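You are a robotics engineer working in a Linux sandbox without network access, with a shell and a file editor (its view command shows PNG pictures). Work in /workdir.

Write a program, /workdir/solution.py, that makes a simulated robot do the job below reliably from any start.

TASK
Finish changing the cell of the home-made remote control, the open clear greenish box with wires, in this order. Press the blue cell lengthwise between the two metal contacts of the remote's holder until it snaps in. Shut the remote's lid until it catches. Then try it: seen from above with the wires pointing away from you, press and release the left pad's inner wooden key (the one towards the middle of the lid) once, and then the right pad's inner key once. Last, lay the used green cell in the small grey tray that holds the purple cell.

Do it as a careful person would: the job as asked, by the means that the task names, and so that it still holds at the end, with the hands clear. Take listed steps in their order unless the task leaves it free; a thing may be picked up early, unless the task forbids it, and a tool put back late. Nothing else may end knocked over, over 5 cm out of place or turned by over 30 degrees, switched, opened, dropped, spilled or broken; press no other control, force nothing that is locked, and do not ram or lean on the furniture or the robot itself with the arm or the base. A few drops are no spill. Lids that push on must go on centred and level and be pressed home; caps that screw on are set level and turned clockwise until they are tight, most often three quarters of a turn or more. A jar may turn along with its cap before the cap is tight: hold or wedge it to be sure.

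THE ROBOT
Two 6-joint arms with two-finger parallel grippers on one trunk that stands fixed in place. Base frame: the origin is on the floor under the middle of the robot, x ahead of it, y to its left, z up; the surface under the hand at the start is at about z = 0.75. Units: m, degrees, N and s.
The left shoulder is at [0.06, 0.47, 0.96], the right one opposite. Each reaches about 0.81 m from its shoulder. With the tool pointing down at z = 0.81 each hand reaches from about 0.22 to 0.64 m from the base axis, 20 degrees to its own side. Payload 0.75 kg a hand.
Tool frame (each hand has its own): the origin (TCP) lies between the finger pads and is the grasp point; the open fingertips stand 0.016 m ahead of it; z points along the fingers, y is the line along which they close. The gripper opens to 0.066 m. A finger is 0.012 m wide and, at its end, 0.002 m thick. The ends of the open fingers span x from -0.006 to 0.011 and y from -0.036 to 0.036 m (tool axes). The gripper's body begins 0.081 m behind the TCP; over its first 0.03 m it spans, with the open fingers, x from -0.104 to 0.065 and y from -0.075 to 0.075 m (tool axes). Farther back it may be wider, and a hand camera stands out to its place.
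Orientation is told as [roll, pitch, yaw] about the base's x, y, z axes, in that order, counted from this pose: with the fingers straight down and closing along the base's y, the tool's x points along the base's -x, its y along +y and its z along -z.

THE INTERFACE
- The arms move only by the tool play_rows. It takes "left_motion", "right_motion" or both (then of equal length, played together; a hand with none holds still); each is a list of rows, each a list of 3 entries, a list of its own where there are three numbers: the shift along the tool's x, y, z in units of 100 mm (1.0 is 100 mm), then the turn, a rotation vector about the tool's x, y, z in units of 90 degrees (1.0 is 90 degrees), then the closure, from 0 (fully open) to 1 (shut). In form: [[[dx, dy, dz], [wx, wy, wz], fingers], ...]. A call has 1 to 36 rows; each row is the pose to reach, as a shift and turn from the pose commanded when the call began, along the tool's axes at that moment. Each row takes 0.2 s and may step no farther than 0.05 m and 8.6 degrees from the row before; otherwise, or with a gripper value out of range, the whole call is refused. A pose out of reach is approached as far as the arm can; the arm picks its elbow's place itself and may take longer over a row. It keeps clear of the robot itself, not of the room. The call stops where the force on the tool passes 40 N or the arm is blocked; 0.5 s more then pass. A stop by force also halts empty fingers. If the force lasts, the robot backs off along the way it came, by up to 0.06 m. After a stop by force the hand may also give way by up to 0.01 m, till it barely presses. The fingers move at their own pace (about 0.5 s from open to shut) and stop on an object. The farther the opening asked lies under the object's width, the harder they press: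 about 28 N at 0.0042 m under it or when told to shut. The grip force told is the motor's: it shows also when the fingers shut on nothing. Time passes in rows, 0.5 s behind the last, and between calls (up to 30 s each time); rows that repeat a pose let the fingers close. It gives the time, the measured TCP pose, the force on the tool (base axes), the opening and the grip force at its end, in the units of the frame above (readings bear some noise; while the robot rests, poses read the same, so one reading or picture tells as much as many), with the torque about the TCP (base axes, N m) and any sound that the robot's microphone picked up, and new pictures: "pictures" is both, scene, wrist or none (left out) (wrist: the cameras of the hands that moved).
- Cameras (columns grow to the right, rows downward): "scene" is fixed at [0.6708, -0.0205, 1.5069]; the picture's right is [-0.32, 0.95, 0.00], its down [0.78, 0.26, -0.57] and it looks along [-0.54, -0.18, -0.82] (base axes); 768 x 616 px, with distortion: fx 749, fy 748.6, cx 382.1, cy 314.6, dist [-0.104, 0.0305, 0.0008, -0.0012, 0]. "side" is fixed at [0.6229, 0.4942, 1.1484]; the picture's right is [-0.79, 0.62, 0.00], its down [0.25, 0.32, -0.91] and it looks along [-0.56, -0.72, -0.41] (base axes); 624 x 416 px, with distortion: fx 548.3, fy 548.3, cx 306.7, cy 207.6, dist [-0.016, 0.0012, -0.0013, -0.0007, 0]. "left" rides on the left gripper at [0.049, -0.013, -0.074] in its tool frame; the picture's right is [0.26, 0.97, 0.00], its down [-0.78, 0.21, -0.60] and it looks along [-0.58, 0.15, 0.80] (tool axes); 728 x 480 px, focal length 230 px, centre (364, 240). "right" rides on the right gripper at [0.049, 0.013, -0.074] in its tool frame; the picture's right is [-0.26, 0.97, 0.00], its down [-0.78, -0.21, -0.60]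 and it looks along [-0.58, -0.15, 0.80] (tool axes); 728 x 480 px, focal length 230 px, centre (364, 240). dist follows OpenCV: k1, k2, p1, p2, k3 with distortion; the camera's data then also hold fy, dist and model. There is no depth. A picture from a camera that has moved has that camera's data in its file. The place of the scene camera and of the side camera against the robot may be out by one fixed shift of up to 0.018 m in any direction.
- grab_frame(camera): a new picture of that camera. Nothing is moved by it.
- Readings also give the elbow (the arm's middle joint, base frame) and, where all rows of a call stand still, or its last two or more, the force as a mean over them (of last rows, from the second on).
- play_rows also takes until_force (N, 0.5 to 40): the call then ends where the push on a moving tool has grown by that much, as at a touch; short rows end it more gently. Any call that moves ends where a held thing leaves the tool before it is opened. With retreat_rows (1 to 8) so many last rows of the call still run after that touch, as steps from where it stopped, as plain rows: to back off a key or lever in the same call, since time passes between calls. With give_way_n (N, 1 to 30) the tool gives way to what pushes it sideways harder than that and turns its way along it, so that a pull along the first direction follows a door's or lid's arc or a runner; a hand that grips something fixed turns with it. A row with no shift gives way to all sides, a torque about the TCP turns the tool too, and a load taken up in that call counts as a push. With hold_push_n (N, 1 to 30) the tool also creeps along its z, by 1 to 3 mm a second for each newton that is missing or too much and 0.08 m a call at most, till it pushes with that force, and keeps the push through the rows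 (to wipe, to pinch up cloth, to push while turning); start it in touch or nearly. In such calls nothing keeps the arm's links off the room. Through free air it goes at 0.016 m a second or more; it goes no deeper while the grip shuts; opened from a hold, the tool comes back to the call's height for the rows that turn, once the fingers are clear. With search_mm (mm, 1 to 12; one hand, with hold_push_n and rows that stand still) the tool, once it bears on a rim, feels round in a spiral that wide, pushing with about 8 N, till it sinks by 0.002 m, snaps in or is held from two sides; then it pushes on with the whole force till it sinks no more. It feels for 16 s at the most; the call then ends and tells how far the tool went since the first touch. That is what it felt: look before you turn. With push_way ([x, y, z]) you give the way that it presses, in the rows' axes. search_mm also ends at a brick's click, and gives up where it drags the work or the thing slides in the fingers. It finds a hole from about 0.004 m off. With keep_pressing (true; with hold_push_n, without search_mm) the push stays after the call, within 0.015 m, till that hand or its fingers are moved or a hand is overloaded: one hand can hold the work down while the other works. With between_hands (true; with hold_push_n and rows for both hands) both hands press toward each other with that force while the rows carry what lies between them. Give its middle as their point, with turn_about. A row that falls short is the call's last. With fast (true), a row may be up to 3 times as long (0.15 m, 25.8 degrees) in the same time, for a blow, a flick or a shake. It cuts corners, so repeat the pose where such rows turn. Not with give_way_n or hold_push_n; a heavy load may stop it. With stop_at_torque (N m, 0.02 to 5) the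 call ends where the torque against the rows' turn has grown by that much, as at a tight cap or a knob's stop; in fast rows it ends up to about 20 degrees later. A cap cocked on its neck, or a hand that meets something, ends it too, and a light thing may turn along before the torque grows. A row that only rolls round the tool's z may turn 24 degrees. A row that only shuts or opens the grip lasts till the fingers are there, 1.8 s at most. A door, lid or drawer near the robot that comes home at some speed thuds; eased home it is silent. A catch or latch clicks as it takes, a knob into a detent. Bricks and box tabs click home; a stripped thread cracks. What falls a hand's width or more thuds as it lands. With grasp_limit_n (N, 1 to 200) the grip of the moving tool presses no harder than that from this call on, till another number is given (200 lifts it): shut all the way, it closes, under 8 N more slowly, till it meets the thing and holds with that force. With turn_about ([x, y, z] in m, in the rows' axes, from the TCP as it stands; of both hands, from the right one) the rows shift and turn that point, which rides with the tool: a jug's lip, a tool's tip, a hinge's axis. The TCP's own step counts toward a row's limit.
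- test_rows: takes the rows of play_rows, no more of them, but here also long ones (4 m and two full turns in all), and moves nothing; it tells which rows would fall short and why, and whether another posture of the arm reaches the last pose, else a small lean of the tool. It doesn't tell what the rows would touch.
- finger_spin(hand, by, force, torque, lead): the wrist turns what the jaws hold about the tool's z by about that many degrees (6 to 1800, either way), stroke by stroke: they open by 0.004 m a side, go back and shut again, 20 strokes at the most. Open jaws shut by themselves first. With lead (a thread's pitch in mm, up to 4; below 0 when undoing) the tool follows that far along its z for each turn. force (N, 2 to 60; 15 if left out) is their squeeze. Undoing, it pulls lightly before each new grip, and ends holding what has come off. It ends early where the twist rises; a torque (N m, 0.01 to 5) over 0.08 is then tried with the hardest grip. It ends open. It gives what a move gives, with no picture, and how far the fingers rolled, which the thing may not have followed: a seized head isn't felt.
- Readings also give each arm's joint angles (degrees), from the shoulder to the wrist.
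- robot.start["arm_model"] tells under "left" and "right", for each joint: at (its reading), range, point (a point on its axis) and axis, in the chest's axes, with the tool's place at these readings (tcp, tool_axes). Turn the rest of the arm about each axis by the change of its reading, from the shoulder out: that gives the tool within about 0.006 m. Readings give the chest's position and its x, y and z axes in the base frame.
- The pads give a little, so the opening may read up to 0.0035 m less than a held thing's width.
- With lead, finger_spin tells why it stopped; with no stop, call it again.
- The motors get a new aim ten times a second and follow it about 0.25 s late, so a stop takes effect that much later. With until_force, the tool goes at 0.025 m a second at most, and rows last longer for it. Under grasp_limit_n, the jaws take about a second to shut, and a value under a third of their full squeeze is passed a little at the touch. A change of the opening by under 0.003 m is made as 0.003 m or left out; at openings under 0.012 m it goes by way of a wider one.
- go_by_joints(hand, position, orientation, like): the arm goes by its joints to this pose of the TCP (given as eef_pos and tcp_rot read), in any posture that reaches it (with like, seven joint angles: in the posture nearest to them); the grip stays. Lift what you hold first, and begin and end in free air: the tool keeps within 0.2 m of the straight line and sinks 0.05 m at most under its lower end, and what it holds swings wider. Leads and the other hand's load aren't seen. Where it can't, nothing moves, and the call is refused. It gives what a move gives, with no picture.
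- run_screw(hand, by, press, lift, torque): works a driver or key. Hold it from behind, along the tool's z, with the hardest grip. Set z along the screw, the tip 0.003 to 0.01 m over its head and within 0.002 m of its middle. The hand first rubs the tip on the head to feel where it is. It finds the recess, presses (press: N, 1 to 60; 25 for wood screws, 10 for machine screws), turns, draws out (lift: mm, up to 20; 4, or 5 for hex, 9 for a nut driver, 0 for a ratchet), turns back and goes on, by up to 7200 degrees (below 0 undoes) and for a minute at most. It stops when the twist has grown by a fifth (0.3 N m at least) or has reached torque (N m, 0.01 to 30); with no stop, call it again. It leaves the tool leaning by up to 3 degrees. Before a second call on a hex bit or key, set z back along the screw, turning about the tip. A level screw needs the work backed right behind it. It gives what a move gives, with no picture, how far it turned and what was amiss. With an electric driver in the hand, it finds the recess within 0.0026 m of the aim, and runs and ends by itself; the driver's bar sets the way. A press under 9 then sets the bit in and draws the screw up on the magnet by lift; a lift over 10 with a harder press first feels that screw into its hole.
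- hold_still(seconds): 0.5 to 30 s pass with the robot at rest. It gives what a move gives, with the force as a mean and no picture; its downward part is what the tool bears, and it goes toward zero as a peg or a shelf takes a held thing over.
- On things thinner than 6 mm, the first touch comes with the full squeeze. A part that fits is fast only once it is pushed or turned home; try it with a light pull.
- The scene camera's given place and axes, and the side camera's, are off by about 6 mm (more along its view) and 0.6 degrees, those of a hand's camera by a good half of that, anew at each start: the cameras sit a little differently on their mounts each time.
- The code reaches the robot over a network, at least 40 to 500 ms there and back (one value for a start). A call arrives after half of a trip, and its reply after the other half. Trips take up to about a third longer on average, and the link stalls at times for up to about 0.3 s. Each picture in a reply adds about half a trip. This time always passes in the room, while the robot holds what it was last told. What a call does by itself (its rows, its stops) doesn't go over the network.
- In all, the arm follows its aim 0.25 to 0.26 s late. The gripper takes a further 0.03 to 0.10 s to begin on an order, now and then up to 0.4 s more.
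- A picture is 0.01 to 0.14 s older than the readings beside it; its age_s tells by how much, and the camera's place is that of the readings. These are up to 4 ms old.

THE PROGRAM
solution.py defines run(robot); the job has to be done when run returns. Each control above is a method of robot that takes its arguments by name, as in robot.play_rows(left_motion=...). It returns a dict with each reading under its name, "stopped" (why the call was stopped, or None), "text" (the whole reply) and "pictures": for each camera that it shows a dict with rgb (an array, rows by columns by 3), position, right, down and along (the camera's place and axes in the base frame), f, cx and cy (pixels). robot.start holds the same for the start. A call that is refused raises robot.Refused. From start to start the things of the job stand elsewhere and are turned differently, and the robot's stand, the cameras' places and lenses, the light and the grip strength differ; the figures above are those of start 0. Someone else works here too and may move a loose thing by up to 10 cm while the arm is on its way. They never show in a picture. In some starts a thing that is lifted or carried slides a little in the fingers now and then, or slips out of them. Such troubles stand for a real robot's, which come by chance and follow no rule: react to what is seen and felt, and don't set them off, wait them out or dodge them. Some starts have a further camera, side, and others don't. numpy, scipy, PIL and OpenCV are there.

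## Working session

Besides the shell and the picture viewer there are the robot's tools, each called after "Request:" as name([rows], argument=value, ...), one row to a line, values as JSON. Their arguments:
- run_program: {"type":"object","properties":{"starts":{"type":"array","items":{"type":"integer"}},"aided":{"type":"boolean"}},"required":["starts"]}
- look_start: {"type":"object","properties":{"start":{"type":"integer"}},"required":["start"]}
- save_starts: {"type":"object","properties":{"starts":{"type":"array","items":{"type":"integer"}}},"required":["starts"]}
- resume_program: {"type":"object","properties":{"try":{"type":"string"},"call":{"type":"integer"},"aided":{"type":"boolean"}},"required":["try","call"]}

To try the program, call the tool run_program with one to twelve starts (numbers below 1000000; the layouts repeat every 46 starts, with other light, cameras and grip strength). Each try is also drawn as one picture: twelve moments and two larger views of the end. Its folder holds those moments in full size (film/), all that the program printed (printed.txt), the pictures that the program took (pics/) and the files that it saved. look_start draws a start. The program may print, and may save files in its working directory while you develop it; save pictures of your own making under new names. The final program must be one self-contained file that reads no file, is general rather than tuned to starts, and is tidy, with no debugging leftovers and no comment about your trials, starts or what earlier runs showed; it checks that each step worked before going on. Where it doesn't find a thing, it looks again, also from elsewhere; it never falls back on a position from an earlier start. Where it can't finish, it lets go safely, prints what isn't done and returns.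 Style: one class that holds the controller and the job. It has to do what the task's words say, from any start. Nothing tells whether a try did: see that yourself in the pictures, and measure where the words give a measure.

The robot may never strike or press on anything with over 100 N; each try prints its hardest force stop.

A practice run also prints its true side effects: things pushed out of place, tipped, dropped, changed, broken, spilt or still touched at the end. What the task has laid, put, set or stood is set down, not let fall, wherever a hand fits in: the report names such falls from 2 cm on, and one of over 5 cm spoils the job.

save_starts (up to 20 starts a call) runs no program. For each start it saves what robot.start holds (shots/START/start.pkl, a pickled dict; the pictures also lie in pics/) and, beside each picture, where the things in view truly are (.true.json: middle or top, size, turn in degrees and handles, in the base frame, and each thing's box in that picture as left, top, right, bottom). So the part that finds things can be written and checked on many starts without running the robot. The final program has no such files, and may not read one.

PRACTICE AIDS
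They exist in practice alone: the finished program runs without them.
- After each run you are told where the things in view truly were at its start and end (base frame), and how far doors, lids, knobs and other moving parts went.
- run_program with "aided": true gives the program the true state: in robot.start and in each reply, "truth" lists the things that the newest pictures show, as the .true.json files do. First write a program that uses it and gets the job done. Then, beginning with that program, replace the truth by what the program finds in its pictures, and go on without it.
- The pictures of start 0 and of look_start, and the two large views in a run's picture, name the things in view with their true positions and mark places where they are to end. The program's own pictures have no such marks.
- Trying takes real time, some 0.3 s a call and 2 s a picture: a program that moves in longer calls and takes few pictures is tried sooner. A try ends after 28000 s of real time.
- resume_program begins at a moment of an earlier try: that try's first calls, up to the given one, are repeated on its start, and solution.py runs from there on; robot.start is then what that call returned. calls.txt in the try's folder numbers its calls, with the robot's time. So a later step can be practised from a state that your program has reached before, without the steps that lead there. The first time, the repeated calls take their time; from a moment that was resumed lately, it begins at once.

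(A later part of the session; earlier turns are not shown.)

```bash
cd /workdir; cat src/40_arm.py src/50_plan.py
```

```text
# ---------------------------------------------------------------- arms

HANDS = ('left', 'right')
DOWN = np.diag([-1.0, 1.0, -1.0])
WRIST_TO_TOOL = np.array([[0, 0, 1.0], [0, 1, 0], [-1, 0, 0]])
FULL_STRETCH, MOST_STRETCH, PRESS_STRETCH, EASY_STRETCH = 0.983, 0.971, 0.961, 0.948
STRETCH_STEP, MOST_ROLL = 0.0022, 2.95
STIFFNESS = np.array([250.0, 246.0, 700.0, 115.0, 115.0, 115.0])
# How far friction keeps each joint behind its command, as the joint's angle grows and as it falls.
LAG = np.radians([[-0.15, 0.4, 0.1, -0.2, -0.25, -0.2], [0.15, 2.5, 0.8, 0.2, 0.15, 0.2]])
SHOULDER, INWARD = np.eye(6)[1], np.array([0, -0.5, 1, 0, -0.5, 0])


def tool_pose(position, angles):
    pose = rigid(position)
    pose[:3, :3] = Rotation.from_euler('xyz', angles, degrees=True).as_matrix() @ DOWN
    return pose


def wrist_of(arm, pose):
    return pose[:3, 3] - arm.hand * pose[:3, 2] - arm.shoulder


def stretch(arm, pose):
    return norm(wrist_of(arm, pose)) / (arm.upper + arm.fore) + arm.caution


def joints_of(arm, pose):
    """Waist, shoulder, elbow and the three wrist angles for a tool pose."""
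    x, y, z = wrist_of(arm, pose)
    bend = np.arccos(np.clip((x * x + y * y + z * z - arm.upper ** 2 - arm.fore ** 2) / (2 * arm.upper * arm.fore), -1, 1))
    waist = np.arctan2(y, x)
    pitch = np.arctan2(-z, np.hypot(x, y)) - np.arctan2(arm.fore * np.sin(bend), arm.upper + arm.fore * np.cos(bend))
    w = (rigid(turn=(0, 0, waist)) @ rigid(turn=(0, pitch + bend, 0)))[:3, :3].T @ pose[:3, :3] @ WRIST_TO_TOOL.T
    return np.array([waist, pitch, bend, np.arctan2(w[1, 0], -w[2, 0]), np.arccos(w[0, 0]), np.arctan2(w[0, 1], w[0, 2])])


def pose_of(arm, q):
    pose = rigid(arm.shoulder, (0, 0, q[0])) @ rigid(turn=(0, q[1], 0)) @ rigid((arm.upper, 0, 0), (0, q[2], 0))
    pose = pose @ rigid((arm.fore, 0, 0), (q[3], 0, 0)) @ rigid(turn=(0, q[4], 0)) @ rigid((arm.hand, 0, 0), (q[5], 0, 0))
    pose[:3, :3] = pose[:3, :3] @ WRIST_TO_TOOL
    return pose


def give_of(arm, q, force):
    """How far the joints must be commanded past q for the fingertips to push with this force."""
    tip = carry(pose_of(arm, q), TIP)
    jacobian = np.array([carry(pose_of(arm, q + 1e-5 * step), TIP) - tip for step in np.eye(6)]) / 1e-5
    return jacobian @ force / STIFFNESS


def leaned(arm, pose, most=MOST_STRETCH, least=0.0, about=TIP):
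    """The pose, leaned about a point of the tool till the arm's stretch lies between least and most."""
    about = carry(pose, about)
    for _ in range(14):
        excess = stretch(arm, pose) - np.clip(stretch(arm, pose), least, most)
        if abs(excess) < 1e-6:
            break
        pose = turned(pose, np.clip(3 * excess, -0.08, 0.08) * unit(np.cross(pose[:3, 2], wrist_of(arm, pose))), about)
    return pose


def reachable(arm, pose, most=EASY_STRETCH, about=TIP):
    """The pose, leaned and rolled back as far as the arm needs."""
    pose = leaned(arm, pose, most, about=about)
    roll = joints_of(arm, pose)[5]
    allowed = roll if abs(roll) < MOST_ROLL else np.copysign(MOST_ROLL, joints_of(arm, arm.at)[5])
    return pose @ rigid(turn=(0, 0, allowed - roll))


def tip_at(point, across, along=(0, 0, -1)):
    """The tool pose with its fingertips at point, pointing along, and with its camera on the side across."""
    return frame(point, along, across) @ rigid(-TIP)


def way_between(arm, start, goal, pace):
    """Poses along the straight way, with the wrist's roll kept inside its range."""
    roll = joints_of(arm, start)[5], joints_of(arm, goal)[5]
    count = int(max(norm(goal[:3, 3] - start[:3, 3]) / pace, abs(roll[1] - roll[0]) / 0.11,
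                    norm(rotvec(inv(start) @ goal)) / 0.11)) + 1
    most = max(MOST_STRETCH, stretch(arm, start), stretch(arm, goal)) + 1e-6
    poses = []
    for share in np.arange(1, count + 1) / count:
        between = start + share * (goal - start)
        pose = leaned(arm, frame(between[:3, 3], between[:3, 2], (-1, 0, 0)), most)
        poses.append(pose @ rigid(turn=(0, 0, roll[0] + share * (roll[1] - roll[0]) - joints_of(arm, pose)[5])))
    return poses


def way_through(arm, start, goals, pace):
    poses = [start]
    for goal in goals:
        poses += way_between(arm, poses[-1], goal, pace)
    return poses[1:]


def joint_way(arm, start, end, pace):
    """Poses on the way from one set of joint angles to another."""
    count = int(max(norm(pose_of(arm, end)[:3, 3] - pose_of(arm, start)[:3, 3]) / pace, np.abs(end - start).max() / 0.1)) + 1
    return [pose_of(arm, start + share * (end - start)) for share in np.arange(1, count + 1) / count]


def fine_way(arm, start, goal, span, pace, slack=0.002):
    """A short way that ends with the shoulder going down and the elbow opening, since the hand lands surely only then.

    For that the tool leans a little, if the stretch is near span already. A rise of the shoulder up to slack is left out.
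    """
    onward = min(stretch(arm, start) + STRETCH_STEP, FULL_STRETCH)
    span = onward if abs(span - onward) < 0.012 else span
    start, end = joints_of(arm, start), joints_of(arm, leaned(arm, goal, span, span))
    if end[1] > start[1] - slack:
        return joint_way(arm, start, np.where(SHOULDER, np.maximum(start, end), end), pace)
    above = end - 0.014 * SHOULDER + 0.012 * INWARD
    return joint_way(arm, start, above, pace) + joint_way(arm, above, end, pace / 2)


def lag_of(arm):
    """How far the joints trail their command; what exceeds the elbow's friction is only noise in the command's reach."""
    lag = joints_of(arm, arm.at) - joints_of(arm, arm.aim)
    return lag + (np.clip(lag[2], *arm.lag[:, 2]) - lag[2]) * INWARD


def aims_for(arm, poses):
    """Joint commands that take the tool through the poses, each joint led by the lag that it shows in its direction.

    Also gives how far each joint has gone since it last turned back.
    """
    q, lag = joints_of(arm, arm.at), lag_of(arm)
    travel, aims = np.zeros(6), []
    for pose in poses:
        step = joints_of(arm, pose) - q
        wanted = np.where(np.abs(step) > 6e-4, np.where(step > 0, *arm.lag), lag)
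        if abs(wanted[1] - lag[1]) > 0.015:
            aims.append(q - wanted)
        travel = np.where(travel * step > 0, travel + step, step)
        q, lag = q + step, wanted
        aims.append(q - lag)
    return aims, travel


# ---------------------------------------------------------------- room for the hand, and ways to hold a cell

def lattice(xs, ys, zs):
    return np.stack(np.meshgrid(xs, ys, zs), -1).reshape(-1, 3) / 1000


OPEN_GAP, PICK_GAP, LOOSE_GAP, PRESS_GAP, LEAST_CHANGE = 0.066, 0.023, 0.0159, 0.006, 0.0033
HOVER, CARRY_HEIGHT, GRIP_DEPTH = 0.105, 0.038, 0.0042
IN_SIGHT = mm(30, 0, 58)  # a point of the tool's frame that its camera sees well
GRIPPER = [ConvexHull(corners).equations for corners in (
    *(mm(*hull) for hull in FINGER_HULLS), box_corners(-104, 65, -15, 64, -140, -81), box_corners(25, 75, -15, 27, -95, -55))]
BODY = np.vstack([box_corners(-104, 65, -75, 75, -111, -81), box_corners(25, 75, -37, 37, -95, -55)])
CARRIED = ConvexHull(box_corners(-30, 40, -15, 1, 4, 20)).equations
PLATFORM = lattice([200], np.arange(-400, 401, 12), [800, 830])
BOX_POINTS = np.vstack([lattice(np.linspace(-49, 48, 14), [-3, 9, 21, 33], [15]), lattice([-49, 48], [-37, -29, -21, -12], [14])])
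LID_POINTS = np.vstack([lattice(np.linspace(-49, 48, 14), np.linspace(-30, 33, 9), [14, 20]),
                        *(lattice(key[:2], key[2:], [26]) for key in KEYS)])
GRIPS = [rigid((offset, 0, 0), (0, pitch, 0)) @ tip_at((0, 0, -GRIP_DEPTH), (side, 0, 0))
         for side in (1, -1) for offset in mm(0, -10, 10) for pitch in np.radians(range(-28, 29, 4))]
ROLLS = np.radians(range(-30, 31, 5))


def clearance(pose, gap, obstacles, hulls=GRIPPER):
    """About the least distance between the hand and the points."""
    points = (obstacles - pose[:3, 3]) @ pose[:3, :3]
    points[:, 1] = np.abs(points[:, 1]) - gap / 2
    return min((points @ hull[:, :3].T + hull[:, 3]).max(1).min() for hull in hulls)


def overreach(arm, pose):
    return (max(0, stretch(arm, pose) - 0.95) / 0.014) ** 2


def strain(arm, pose):
    """Nothing for a pose well within the arm's range, and about one where it nears the end of its length or roll."""
    return overreach(arm, pose) + (max(0, abs(joints_of(arm, pose)[5]) - 2.5) / 0.15) ** 2


def holding(place, grip, roll):
    """The tool's pose for a grip on a cell at place, with the hand rolled about the cell."""
    return place @ rigid(turn=(roll, 0, 0)) @ grip


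def easiest_roll(arm, place, grip, gap, obstacles):
    """How awkward a grip on a cell at place is at its best, and the roll for that."""
    best = (np.inf, 0.0)
    for roll in sorted(ROLLS, key=abs):
        pose = holding(place, grip, roll)
        cost = (roll / 0.3) ** 2 + (grip[0, 2] / 0.4) ** 2 + (carry(grip, TIP)[0] / 0.012) ** 2
        cost += strain(arm, pose) if cost < best[0] else 0
        cost += (max(0, 0.009 - clearance(pose, gap, obstacles)) / 0.005) ** 2 if cost < best[0] else 0
        best = min(best, (cost, roll))
    return best


def fingertips(pose, gap):
    return carry(pose, np.vstack([finger_points(FINGER_HULLS[0][:4], gap, side) for side in (1, -1)]))


def lowest_tip(pose, gap):
    """The lowest corner of the fingertips, or the middle of several that are about as low."""
    corners = fingertips(pose, gap)
    weights = np.exp((corners[:, 2].min() - corners[:, 2]) / 0.001)
    return weights @ corners / weights.sum()


def braced(key, brace, side, height, lean):
    """The tool's pose in the remote with one finger on the lid at key + brace and the other that high over the lid at key.

    The hand leans about the line through both fingertips.
    """
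    line = unit((0, 0, height) - brace)
    pose = rigid(turn=lean * line) @ frame((0, 0, 0), line[2] * line - (0, 0, 1), np.cross(brace, (0, 0, side)))
    return rigid(key + 1.04 * brace - lowest_tip(pose, norm(brace))) @ pose


def rocking(arm, place, key, brace, side):
    """Braced poses that lower the free finger onto the key. The hand leans away from the shoulder as far as its reach
    needs, and more at first, so that the shoulder never has to rise."""
    outward = np.sign(np.cross(place[:3, :3] @ brace, arm.shoulder - place[:3, 3])[2])
    poses, lean, shoulder = [], 0.21, np.inf
    for height in np.linspace(0.0015, 0.0085, 7):
        for lean in np.arange(lean, 0.85, 0.004):
            pose = braced(key, brace, side, height, outward * lean)
            if stretch(arm, place @ pose) < PRESS_STRETCH and joints_of(arm, place @ pose)[1] < shoulder - 0.001:
                break
        poses, shoulder = [pose] + poses, joints_of(arm, place @ pose)[1]
    return poses


def easiest_rocking(arm, place, key):
    """The fingers' gap and the poses in the remote that press a key with little lean and well clear of the other keys."""
    tops = [lattice(np.linspace(*top[:2], 6), np.linspace(*top[2:], 6), [26]) for top in KEYS]
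    others = np.vstack(sorted(tops, key=lambda top: norm(top.mean(0) - key))[1:])

    def cost(option):
        gap, poses = option
        first, last = place @ poses[0], place @ poses[-1]
        near = max(0, 0.006 - min(clearance(pose, gap, others) for pose in poses[:5]))
        low = max(0, TABLE + 0.04 - carry(first, BODY)[:, 2].min())
        turn = abs(joints_of(arm, first)[5] - joints_of(arm, arm.at)[5])
        awkward = (norm(first[:2, 2]) / 0.4) ** 2 + strain(arm, first) + strain(arm, last) + 0.05 * turn
        return awkward + (near / 0.003) ** 2 + (low / 0.015) ** 2

    braces = np.array(BRACES) * (-np.sign(key[0]), 1, 1)
    return min(((norm(brace), rocking(arm, place, key, brace, side)) for brace in braces for side in (1, -1)), key=cost)


def over_rails(hand, gap):
    """How far a hand (remote's frame) may still sink before its fingers meet the holder's rails."""
    return fingertips(hand, gap)[:, 2].min() - TIP_FLOOR


def detours(start, end, centre):
    """Ways from start to end, all as complex numbers, that keep at a distance from centre."""
    start, end = start - centre, end - centre
    turn = np.angle(end / start)
    for sweep in (turn, turn - np.sign(turn) * 2 * np.pi):
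        for radius in (0.1, 0.13):
            first, last = (np.arccos(min(1, radius / abs(point))) for point in (start, end))
            angles = np.arange(max(first, 0.45), abs(sweep) - last, 0.45)
            arc = np.minimum(radius, abs(start) * (1 + 0.6 * angles)) * np.exp(1j * (np.angle(start) + np.sign(sweep) * angles))
            yield centre + np.r_[start, arc, end]


def route(arm, goal, gap, obstacles, lid):
    """Goals that lead to goal clear of the obstacles: straight, round the point lid or, last of all, over it."""
    straight = way_between(arm, arm.at, goal, 0.003)
    ways = [[]] + [[rigid((0, 0, lift)) @ straight[int(share * len(straight))] for share in (0.1, 0.9)] for lift in (0.04, 0.09)]
    for spots in detours(*(complex(*point[:2]) for point in (arm.at[:3, 3], goal[:3, 3], lid))):
        lengths = np.cumsum(np.abs(np.diff(spots)))
        poses = [straight[int(length / (lengths[-1] + 1e-6) * len(straight))] for length in lengths[:-1]]
        ways.append([rigid((spot.real - pose[0, 3], spot.imag - pose[1, 3], 0)) @ pose for spot, pose in zip(spots[1:], poses)])

    def cost(goals):
        poses = np.array(way_through(arm, arm.at, goals, 0.012))
        room = np.array([clearance(pose, gap, obstacles, GRIPPER + [CARRIED] * bool(arm.held)) for pose in poses])
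        climb = poses[:, 2, 3].max() - max(arm.at[2, 3], goal[2, 3])
        tight = (np.maximum(0, 0.022 - room) / 0.01) ** 2 + (np.maximum(0, 0.004 - room) / 0.002) ** 2
        lean = norm(poses[:, :2, 2], axis=1).max()
        return tight.sum() + 0.06 * len(poses) + (lean / 0.35) ** 4 + climb * (400 if arm.held else 40)

    return min(([leaned(arm, pose) for pose in way] + [goal] for way in ways), key=cost)
```

```bash
cd /workdir; sed -n 1,420p src/60_job.py
```

```text
# ---------------------------------------------------------------- the controller and the job

NAMES = {'remote': 'the remote', 'tray': 'the tray', 'blue': 'the blue cell', 'green': 'the green cell'}
OUTLOOKS = ((0.36, 0.13, 0), (0.5, 0.14, 0), (0.42, 0.2, 150), (0.34, 0.03, -80))
TRIES = 9


class CellChange:
    """Changes the remote's cell. A step that meets a setback raises RuntimeError and is begun anew."""

    def __init__(self, robot):
        self.robot = robot
        self.arms = []
        start = robot.start
        for name in HANDS:
            model = start['arm_model'][name]
            shoulder, elbow, wrist, tcp = (np.array(model['point'] + [model['tcp']]) + start['chest position'])[[1, 3, 5, 7]]
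            mount = inv(view_of(start['pictures'][name]).pose) @ tool_pose(start[name + '_eef_pos'], start[name + '_tcp_rot'])
            self.arms.append(SimpleNamespace(
                name=name, side=np.sign(shoulder[1]), shoulder=shoulder, upper=norm(elbow - shoulder), fore=norm(wrist - elbow),
                hand=norm(tcp - wrist), told_mount=mount, mount=mount, lag=LAG.copy(), caution=0.0, closure=0.0, parked=False,
                held=None))
        self.outlooks = [(camera, None) for camera in ('scene', 'side') if camera in start['pictures']]
        self.outlooks += [(arm, tool_pose((x, y * arm.side, 0.97), (0, 0, yaw * arm.side)))
                          for x, y, yaw in OUTLOOKS for arm in self.arms]
        self.next_outlook = {name: cycle(self.outlooks) for name in NAMES}
        self.places, self.rests, self.missing = {}, {}, set(NAMES)
        self.lid, self.loaded, self.highest_release = LID_OPEN, False, 0.0202
        self.heard, self.heard_before = '', {}
        self.read(start)

    # ------------------------------------------------------------ moving

    def read(self, reply):
        for arm in self.arms:
            arm.at = tool_pose(reply[arm.name + '_eef_pos'], reply[arm.name + '_tcp_rot'])
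            arm.opening, arm.joints = reply[arm.name + '_opening'], list(reply[arm.name + '_joint angles'])
        self.heard += reply.get('heard') or ''
        return reply

    def take_over(self, arm):
        """Makes the commanded pose, from which rows are counted, a known one."""
        for _ in range(4):
            arm.aim = arm.at
            angles = Rotation.from_matrix(arm.at[:3, :3] @ DOWN).as_euler('xyz', degrees=True)
            reply = self.robot.go_by_joints(hand=arm.name, position=arm.at[:3, 3].tolist(), orientation=angles.tolist(),
                                            like=arm.joints)
            if not self.read(reply)['stopped']:
                return

    def play(self, arm, aims, gap=None, fast=False):
        """Commands these poses one after the other, with the fingers gap apart; gives why that was stopped, if it was.

        Near full stretch the joints' friction alone can read as the limit force; an arm stopped there is stretched less later.
        """
        if gap is not None:
            arm.closure = float(np.clip(1 - gap / OPEN_GAP, 0, 1))
        aims, arm.parked = list(aims), False
        while aims:
            rows, last, back = [], arm.aim, inv(arm.aim)
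            while aims and len(rows) < 36 and norm(rotvec(back @ last)) < 2.8:
                step = inv(last) @ aims[0]
                parts = np.ceil(max(norm(step[:3, 3]) / 0.045, norm(rotvec(step)) / 0.14) / (3 if fast else 1))
                last = aims.pop(0) if parts <= 1 else last @ rigid(step[:3, 3] / parts, rotvec(step) / parts)
                row = back @ last
                rows.append([(row[:3, 3] * 10).tolist(), (rotvec(row) * 2 / np.pi).tolist(), arm.closure])
            arm.aim = last
            reply = self.read(self.robot.play_rows(**{arm.name + '_motion': rows}, pictures='none', fast=fast))
            if reply['stopped'] or any('out of reach' in key for key in reply):
                self.take_over(arm)
            if 'force' in (reply['stopped'] or '') and stretch(arm, arm.at) > PRESS_STRETCH:
                arm.caution = min(arm.caution + 0.005, 0.015)
            if reply['stopped'] and (arm.held or 'left the tool' not in reply['stopped']):
                return reply['stopped']
        return None

    def move(self, arm, *goals, pace=0.03, gap=None):
        self.follow(arm, way_through(arm, arm.at, goals, pace), gap)

    def follow(self, arm, poses, gap=None, second_try=False):
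        """Takes the tool through the poses and learns from where it lands how far its joints lag.

        A move that is stopped by force near full stretch is taken up once more.
        """
        aims, travel = aims_for(arm, poses)
        stopped = self.play(arm, [pose_of(arm, q) for q in aims + aims[-1:]], gap)
        if stopped and 'force' in stopped and stretch(arm, arm.at) > 0.9 and not second_try:
            reached = np.argmin([norm(joints_of(arm, pose) - joints_of(arm, arm.at)) for pose in poses])
            return self.follow(arm, way_between(arm, arm.at, poses[reached], 0.005) + poses[reached + 1:], gap, True)
        if stopped:
            raise RuntimeError(f'the {arm.name} arm was stopped ({stopped})')
        ways = (travel < 0).astype(int), np.arange(6)
        miss = joints_of(arm, arm.at) - joints_of(arm, arm.aim) - arm.lag[ways]
        arm.lag[ways] += 0.5 * np.clip(miss - miss[2] * INWARD, -0.01, 0.01) * (np.abs(travel) > 0.01)
        arm.lag = np.clip(arm.lag, LAG - 0.01, LAG + 0.01 + 0.025 * SHOULDER)

    def set_gap(self, arm, gap):
        self.play(arm, [arm.aim] * 3, gap)

    def rise(self, arm, height):
        """Draws the hand back along its fingers till their tips are this high over the table."""
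        missing = TABLE + height - carry(arm.at, TIP)[2]
        if missing > 0.006:
            goal = arm.at @ rigid((0, 0, missing / arm.at[2, 2]))
            self.move(arm, leaned(arm, goal, max(EASY_STRETCH, stretch(arm, arm.at) - 0.4 * missing)), pace=0.012)

    def park(self, arm):
        if not arm.parked:
            self.rise(arm, HOVER)
            self.move(arm, tool_pose((0.3, 0.42 * arm.side, 1.0), (0, 0, 0)), pace=0.04, gap=OPEN_GAP)
            arm.parked = True

    def travel(self, arm, goal, gap=None):
        """Goes to a pose clear of the remote's lid, with the other arm out of the way; a held cell is watched on the way."""
        for other in self.arms:
            if other is not arm:
                self.park(other)
        self.rise(arm, CARRY_HEIGHT if arm.held else min(HOVER, carry(goal, TIP)[2] - TABLE))
        goals = route(arm, goal, max(gap or 0, arm.opening), self.obstacles(), self.lid_middle())
        if not arm.held:
            return self.move(arm, *goals, gap=gap)
        poses = way_through(arm, arm.at, goals, 0.018)
        for first in range(0, len(poses), 6):
            if first:
                self.look(arm)
            self.move(arm, *poses[first:first + 6], pace=0.02)

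    def lid_middle(self):
        return carry(self.places.get('remote', np.eye(4)), lid_point(self.lid, 0.04, 0))

    def obstacles(self):
        if 'remote' not in self.places:
            return PLATFORM
        return np.vstack([PLATFORM, carry(self.places['remote'], np.vstack([BOX_POINTS, carry(lid_pose(self.lid), LID_POINTS)]))])

    def approach(self, arm, name, goal, lifts, tolerance, gap=None):
        """Closes in on a thing by stages and looks again at each; goal(lift) is the tool's pose by its latest place.

        The tolerance is along the tool's axes.
        """
        stage = 0
        for _ in range(len(lifts) + 7):
            span = stretch(arm, goal(0))
            if abs(joints_of(arm, goal(0))[5]) > MOST_ROLL:
                raise RuntimeError(f'the wrist cannot turn far enough for {NAMES[name]}')
            if stage == 0:
                span -= len(lifts) * STRETCH_STEP
                self.travel(arm, leaned(arm, goal(lifts[0]), span, span), gap)
            else:
                self.follow(arm, fine_way(arm, arm.at, goal(lifts[stage]), span, 0.008))
            self.track(arm, name)
            miss = carry(inv(arm.at) @ goal(lifts[stage]), TIP) - TIP
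            if norm(miss) > 0.01 + lifts[stage] / 4:
                stage = 0
            elif stage + 1 < len(lifts):
                stage += 1
            elif all(np.abs(miss) < tolerance):
                return
            else:
                tolerance = 1.4 * tolerance
        raise RuntimeError(f'the hand did not settle at {NAMES[name]}')

    def push(self, arm, contact, force, shove=0):
        """Goes on to the pose contact, presses the remote with a force and comes back in one call; gives what was heard.

        A shove along the holder is added once the force bears.
        """
        down = fine_way(arm, arm.at, contact, stretch(arm, arm.at), 0.004)
        bottom = joints_of(arm, down[-1])
        back = joint_way(arm, bottom, joints_of(arm, arm.at) - 0.02 * SHOULDER, 0.008)
        aims, turn = aims_for(arm, down + back)[0], len(aims_for(arm, down)[0])
        shares = ((0, 0.25), (0, 0.5), (0, 0.75), (0.3, 1), (0.6, 1), (1, 1), (1, 1), (1, 1), (0.3, 0.5))
        loads = [self.places['remote'][:3, :3] @ (along * shove, 0, -onto * force) for along, onto in shares]
        aims[turn:turn] = [aims[turn - 1] + give_of(arm, bottom, load) for load in loads]
        earlier = len(self.heard)
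        if self.play(arm, [pose_of(arm, q) for q in aims + aims[-1:]]):
            self.move(arm, back[-1], pace=0.008)
        return self.heard[earlier:]

    def rock(self, arm, poses, force):
        """Braces a finger in the first pose, goes through the others under a force and lifts the hand off at once."""
        down = joint_way(arm, joints_of(arm, arm.at), joints_of(arm, poses[0]), 0.004)
        aims, landed = aims_for(arm, down + poses[1:])[0], len(aims_for(arm, down)[0])
        give = give_of(arm, joints_of(arm, poses[-1]), -force * self.places['remote'][:3, 2])
        aims[landed:] = [aims[landed - 1] + share * give for share in (0.5, 1, 1, 1)] + [q + give for q in aims[landed:]]
        self.play(arm, [pose_of(arm, q) for q in aims + aims[-1:]])
        slack = np.where(SHOULDER, joints_of(arm, arm.at) - arm.lag[1], joints_of(arm, arm.aim))
        self.play(arm, [pose_of(arm, slack - lift * SHOULDER) for lift in (0.045, 0.075, 0.1, 0.1)], fast=True)

    # ------------------------------------------------------------ looking

    def grab(self, camera):
        return view_of(self.robot.grab_frame(camera=camera)['pictures'][camera])

    def look(self, arm):
        """A picture of the hand's camera; it also tells how a held cell lies in the fingers now."""
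        view = arm.view = self.grab(arm.name)
        arm.at = view.tool = view.pose @ arm.told_mount
        view.pose = view.tool @ inv(arm.mount)
        mask_fingers(view, arm.mount, arm.opening)
        if arm.held:
            self.check_grip(arm, view)
            mask_out(view, cell_outline(view, arm.mount @ arm.held.cell)[0])
        return view

    def calibrate(self, arm):
        """Finds how the camera sits on the hand by looking at the fingers against a wall."""
        gaps = (OPEN_GAP, 0.03)
        for pitch, yaw in ((-55, 0), (-65, 35), (-45, -25)):
            self.move(arm, tool_pose((0.45, 0.3 * arm.side, 1.05), (0, pitch, yaw * arm.side)), pace=0.04)
            views = []
            for gap in gaps:
                self.set_gap(arm, gap)
                views.append(self.grab(arm.name))
            mount, share = fit_mount(views, gaps, arm.told_mount)
            if share > 0.75:
                arm.mount = mount
                return

    def find(self, view, name):
        """Seeks a thing in a picture, first where it was; notes its place and tells whether it was found."""
        known = None if name in self.missing else self.places[name]
        place = self.find_cell(view, name, known) if name in HUES else self.find_model(view, name, known, self.lid)[0]
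        if place is not None:
            self.places[name] = place
            self.missing.discard(name)
        return place is not None

    def find_cell(self, view, colour, known):
        if known is None:
            return next(iter(cells_in(view, colour)), None)
        level = level_cell(known[:3, 3], known[:3, 0] * (1, 1, 0))
        place, share, visible = fit_cell([view], colour, level, (0.004, 0.004, 0.007, 0.06, 0.1))
        if share < 0.75 or visible < 0.3:
            others = [other for other in cells_in(view, colour) if norm(other[:3, 3] - known[:3, 3]) < 0.15]
            if others:
                place = others[0]
            elif share < 0.3 or visible < 0.3 or not has_colour(view, place, colour):
                return None
        return level_cell(place[:3, 3], place[:3, 0] * np.sign(place[:3, 0] @ known[:3, 0]))

    def find_model(self, view, name, known, lid):
        """The pose of the tray, or of the remote with its lid open so far, and how well that suits the picture."""
        def unmoved(place):
            return known is not None and norm(place[:3, 3] - known[:3, 3]) < 0.006

        def rated(place, score):
            if name == 'tray':
                score += 0.17 if has_colour(view, place @ rigid(PURPLE_AT), 'purple') else 0.08 if unmoved(place) else -0.17
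                score -= max(0, norm(place[:2, 2]) - 0.1)
            return place, score * (abs(place[2, 3] - TABLE) < 0.06 and place[2, 2] > 0.7)

        models = TRAYS if name == 'tray' else [remote_model(lid)]
        if name == 'remote' and lid > LID_AJAR:
            view = without_cell(view, 'blue')
        near = [] if known is None else [
            rated(*align(view, model, known, [0.006] * 3 + [0.03] * 3, (0.003, 0.0015, 0.0007))) for model in models]
        found = [(place, score + 0.1) for place, score in near]
        if not any(score > 0.55 for _, score in near):
            if near and name == 'tray':
                known = frame(known[:3, 3], (0, 0, 1), known[:3, 0])
            guesses = [rigid(shift) @ known for shift in lattice([-16, 0, 16], [-16, 0, 16], [0]) if near]
            found += [search(view, model, guesses, rated) for model in models]
        place, score = max(found, key=lambda one: one[1] * (not near or norm(one[0][:3, 3] - known[:3, 3]) < 0.14))
        return (place if score > 0.48 or (score > 0.42 and unmoved(place)) else None), score

    def track(self, arm, name):
        if not self.find(self.look(arm), name):
            self.missing.add(name)
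            raise RuntimeError(f'{NAMES[name]} is not where it was')
        return self.places[name]

    def survey(self, name):
        """Seeks a thing from one outlook after another, going on where the last search for it left off."""
        for camera, pose in islice(self.next_outlook[name], len(self.outlooks)):
            if pose is None:
                for arm in self.arms:
                    self.park(arm)
            else:
                self.travel(camera, reachable(camera, pose), OPEN_GAP)
            if self.find(self.grab(camera) if pose is None else self.look(camera), name):
                return
        raise RuntimeError(f'{NAMES[name]} was not found')

    def handiest(self, name, points, across=(1, 0, 0)):
        """The arm that works most easily at these points of a thing, and the side for its camera: across or opposite."""
        def poses(side):
            return [self.places[name] @ tip_at(point, side) for point in points]

        def twist(side):
            rolls = [abs(joints_of(arm, leaned(arm, pose))[5]) for pose in poses(side)]
            return max(rolls) + 0.15 * norm(rotvec(inv(arm.at) @ poses(side)[0]))

        arm = min(self.arms, key=lambda arm: 0.1 * arm.parked + max(
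            stretch(arm, pose) + overreach(arm, pose) for pose in poses(across)))
        return arm, min(np.outer((1, -1), across), key=twist)

    def hover(self, arm, name, across):
        """Looks at a thing from above, with the camera on the side across."""
        point = (*(self.places[name][:2, 3] + 0.015 * across[:2]), TABLE + HOVER)
        self.travel(arm, reachable(arm, tip_at(point, across)), OPEN_GAP)
        return self.track(arm, name)

    def inspect(self, name):
        """Finds a thing if its place is not known, and takes a close look at it, past the lid; gives the arm that looked."""
        if name in self.missing:
            self.survey(name)
        for _ in range(3):
            arm, side = self.handiest(name, [(0, 0, 0)])
            before = self.places[name]
            across = before[:3, :3] @ side
            if name == 'blue':
                away = (before[:3, 3] - self.lid_middle()) * (1, 1, 0)
                across = unit(away) if norm(away) < 0.11 else across
            if norm(self.hover(arm, name, across)[:2, 3] - before[:2, 3]) < 0.022:
                break
        self.next_outlook[name] = cycle(self.outlooks)
        return arm

    def find_plus_end(self, arm):
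        """Lets the blue cell's x axis point to its plus end; looks from more sides while that is in doubt."""
        across, lead = arm.at[:3, 0], groove_lead(arm.view, self.places['blue'])
        for turn in (0.9, -0.9, 2.0, -2.0):
            if abs(lead) < 0.1:
                place = self.hover(arm, 'blue', carry(rigid(turn=(0, 0, turn)), across))
                lead += groove_lead(arm.view, place)
        self.places['blue'] = self.places['blue'] @ rigid(turn=(0, 0, np.pi * (lead < 0)))

    # ------------------------------------------------------------ handling a cell

    def check_grip(self, arm, view):
        """Makes sure that the cell is still held well, and measures how it lies between the fingers."""
        held = arm.held
        if not 0.009 < arm.opening < 0.0145:
            self.give_up_cell(arm)
            raise RuntimeError(f'{NAMES[held.colour]} has left the fingers')
        cell, share, _ = fit_cell([view], held.colour, view.tool @ held.taken, (0.003, 0.0007, 0.0015, 0.06, 0.01))
        if share < 0.7:
            cell, share, _ = fit_cell([view], held.colour, view.tool @ held.cell, (0.008, 0.0007, 0.004, 0.2, 0.01),
                                      (16, 12, 8, 5, 3, 2))
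            held.taken = inv(view.tool) @ cell if share > 0.7 else held.taken
        if share > 0.5:
            held.cell = inv(view.tool) @ cell
        slide = inv(held.first) @ held.cell
        if held.firm and (share < 0.35 or abs(slide[2, 0]) > 0.2 or slide[2, 3] < -0.004):
            held.firm = False
            raise RuntimeError(f'{NAMES[held.colour]} has slid in the fingers')

    def give_up_cell(self, arm):
        place = arm.at @ arm.held.cell
        self.places[arm.held.colour], arm.held = level_cell(place[:3, 3], place[:3, 0]), None

    def awkwardness(self, places, gap, grips=GRIPS):
        """For each arm and each grip, how awkward it is on a cell at the best of these places."""
        obstacles = self.obstacles()
        return np.array([[min(easiest_roll(arm, place, grip, gap, obstacles)[0] for place in places) for grip in grips]
                         for arm in self.arms])

    def pick_gap(self, colour):
        """How far the fingers open for a cell: less where it lies in the remote."""
        inside = colour == 'blue' and all(np.abs((inv(self.places['remote']) @ self.places[colour])[:2, 3]) < mm(50, 38))
        return BERTHS['remote'].gap if inside else PICK_GAP

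    def pick(self, colour, costs):
        """Takes a cell with the arm and the grip that cost least; gives the arm.

        For a cell that lies in the remote the hand steers by the remote, which shows better.
        """
        index, choice = np.unravel_index(costs.argmin(), costs.shape)
        arm, grip, planned, gap = self.arms[index], GRIPS[choice], self.places[colour], self.pick_gap(colour)
        roll = easiest_roll(arm, planned, grip, gap, self.obstacles())[1]
        guide, within = colour, np.eye(4)
        if gap < PICK_GAP:
            guide, within, grip = 'remote', self.measure_cell(self.inspect('remote')), rigid(mm(0, 0, 0.9)) @ grip

        def goal(lift):
            place = self.places[guide] @ within
            if norm(place[:3, 3] - planned[:3, 3]) > 0.045 or place[:3, 0] @ planned[:3, 0] < 0.9:
                raise RuntimeError(f'{NAMES[colour]} has moved')
            return leaned(arm, holding(place, rigid((0, 0, lift)) @ grip, roll))

        self.approach(arm, guide, goal, (0.1, 0.05, 0.02, 0), mm(6, 3, 1.8) if guide == colour else mm(4, 1.5, 1.5), gap)
        cell = inv(arm.view.tool) @ self.places[guide] @ within
        cell = level_cell(cell[:3, 3] * (1, 0, 1), cell[:3, 0] * (1, 0, 1), (0, 0, -1))
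        self.set_gap(arm, 0)
        arm.held = SimpleNamespace(colour=colour, cell=cell, taken=cell, first=cell, firm=True)
        if guide == colour:
            self.rests[colour] = self.draw_from_under_lid(arm) @ self.places[colour]
        elif not self.comes_free(arm):
            self.leave_in_remote(arm)
            raise RuntimeError('the cell sticks in the holder')
        self.rise(arm, CARRY_HEIGHT)
        self.look(arm)
        return arm

    def draw_from_under_lid(self, arm):
        """Carries the held cell low over the table till the open lid no longer hangs over it; gives that shift."""
        remote = self.places['remote']
        x, y, _ = carry(inv(remote) @ arm.at @ arm.held.cell, lattice(range(-24, 25, 8), [0], [0])).T
        depths = y[(abs(x) < 0.062) & (y < HINGE[1]) & (self.lid == LID_OPEN)] + LID_SHADOW
        shift = rigid(-depths.max(initial=0) * remote[:3, 1])
        if depths.max(initial=0) > 0.003:
            self.move(arm, rigid((0, 0, 0.006)) @ shift @ arm.at, pace=0.008)
        return shift

    def comes_free(self, arm):
        """Lifts the hand a little out of the remote; if that comes along, it is set down again. Tells whether it stayed."""
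        start, place = arm.at, self.places['remote']
        self.move(arm, leaned(arm, start @ rigid((0, 0, -0.013)), stretch(arm, start)), pace=0.004)
        self.places['remote'] = rigid((0, 0, 0.005)) @ place
        if self.find(self.look(arm), 'remote') and carry(inv(place) @ self.places['remote'], SEAT)[2] < SEAT[2] + 0.005:
            return True
        self.places['remote'] = place
        self.move(arm, start, pace=0.004)
        return False

    def leave_in_remote(self, arm):
        """Lets go of the cell. Fingers that clasp the holder open wider; those that jam in it shut and try a little higher."""
        self.give_up_cell(arm)
        self.loaded = True
```

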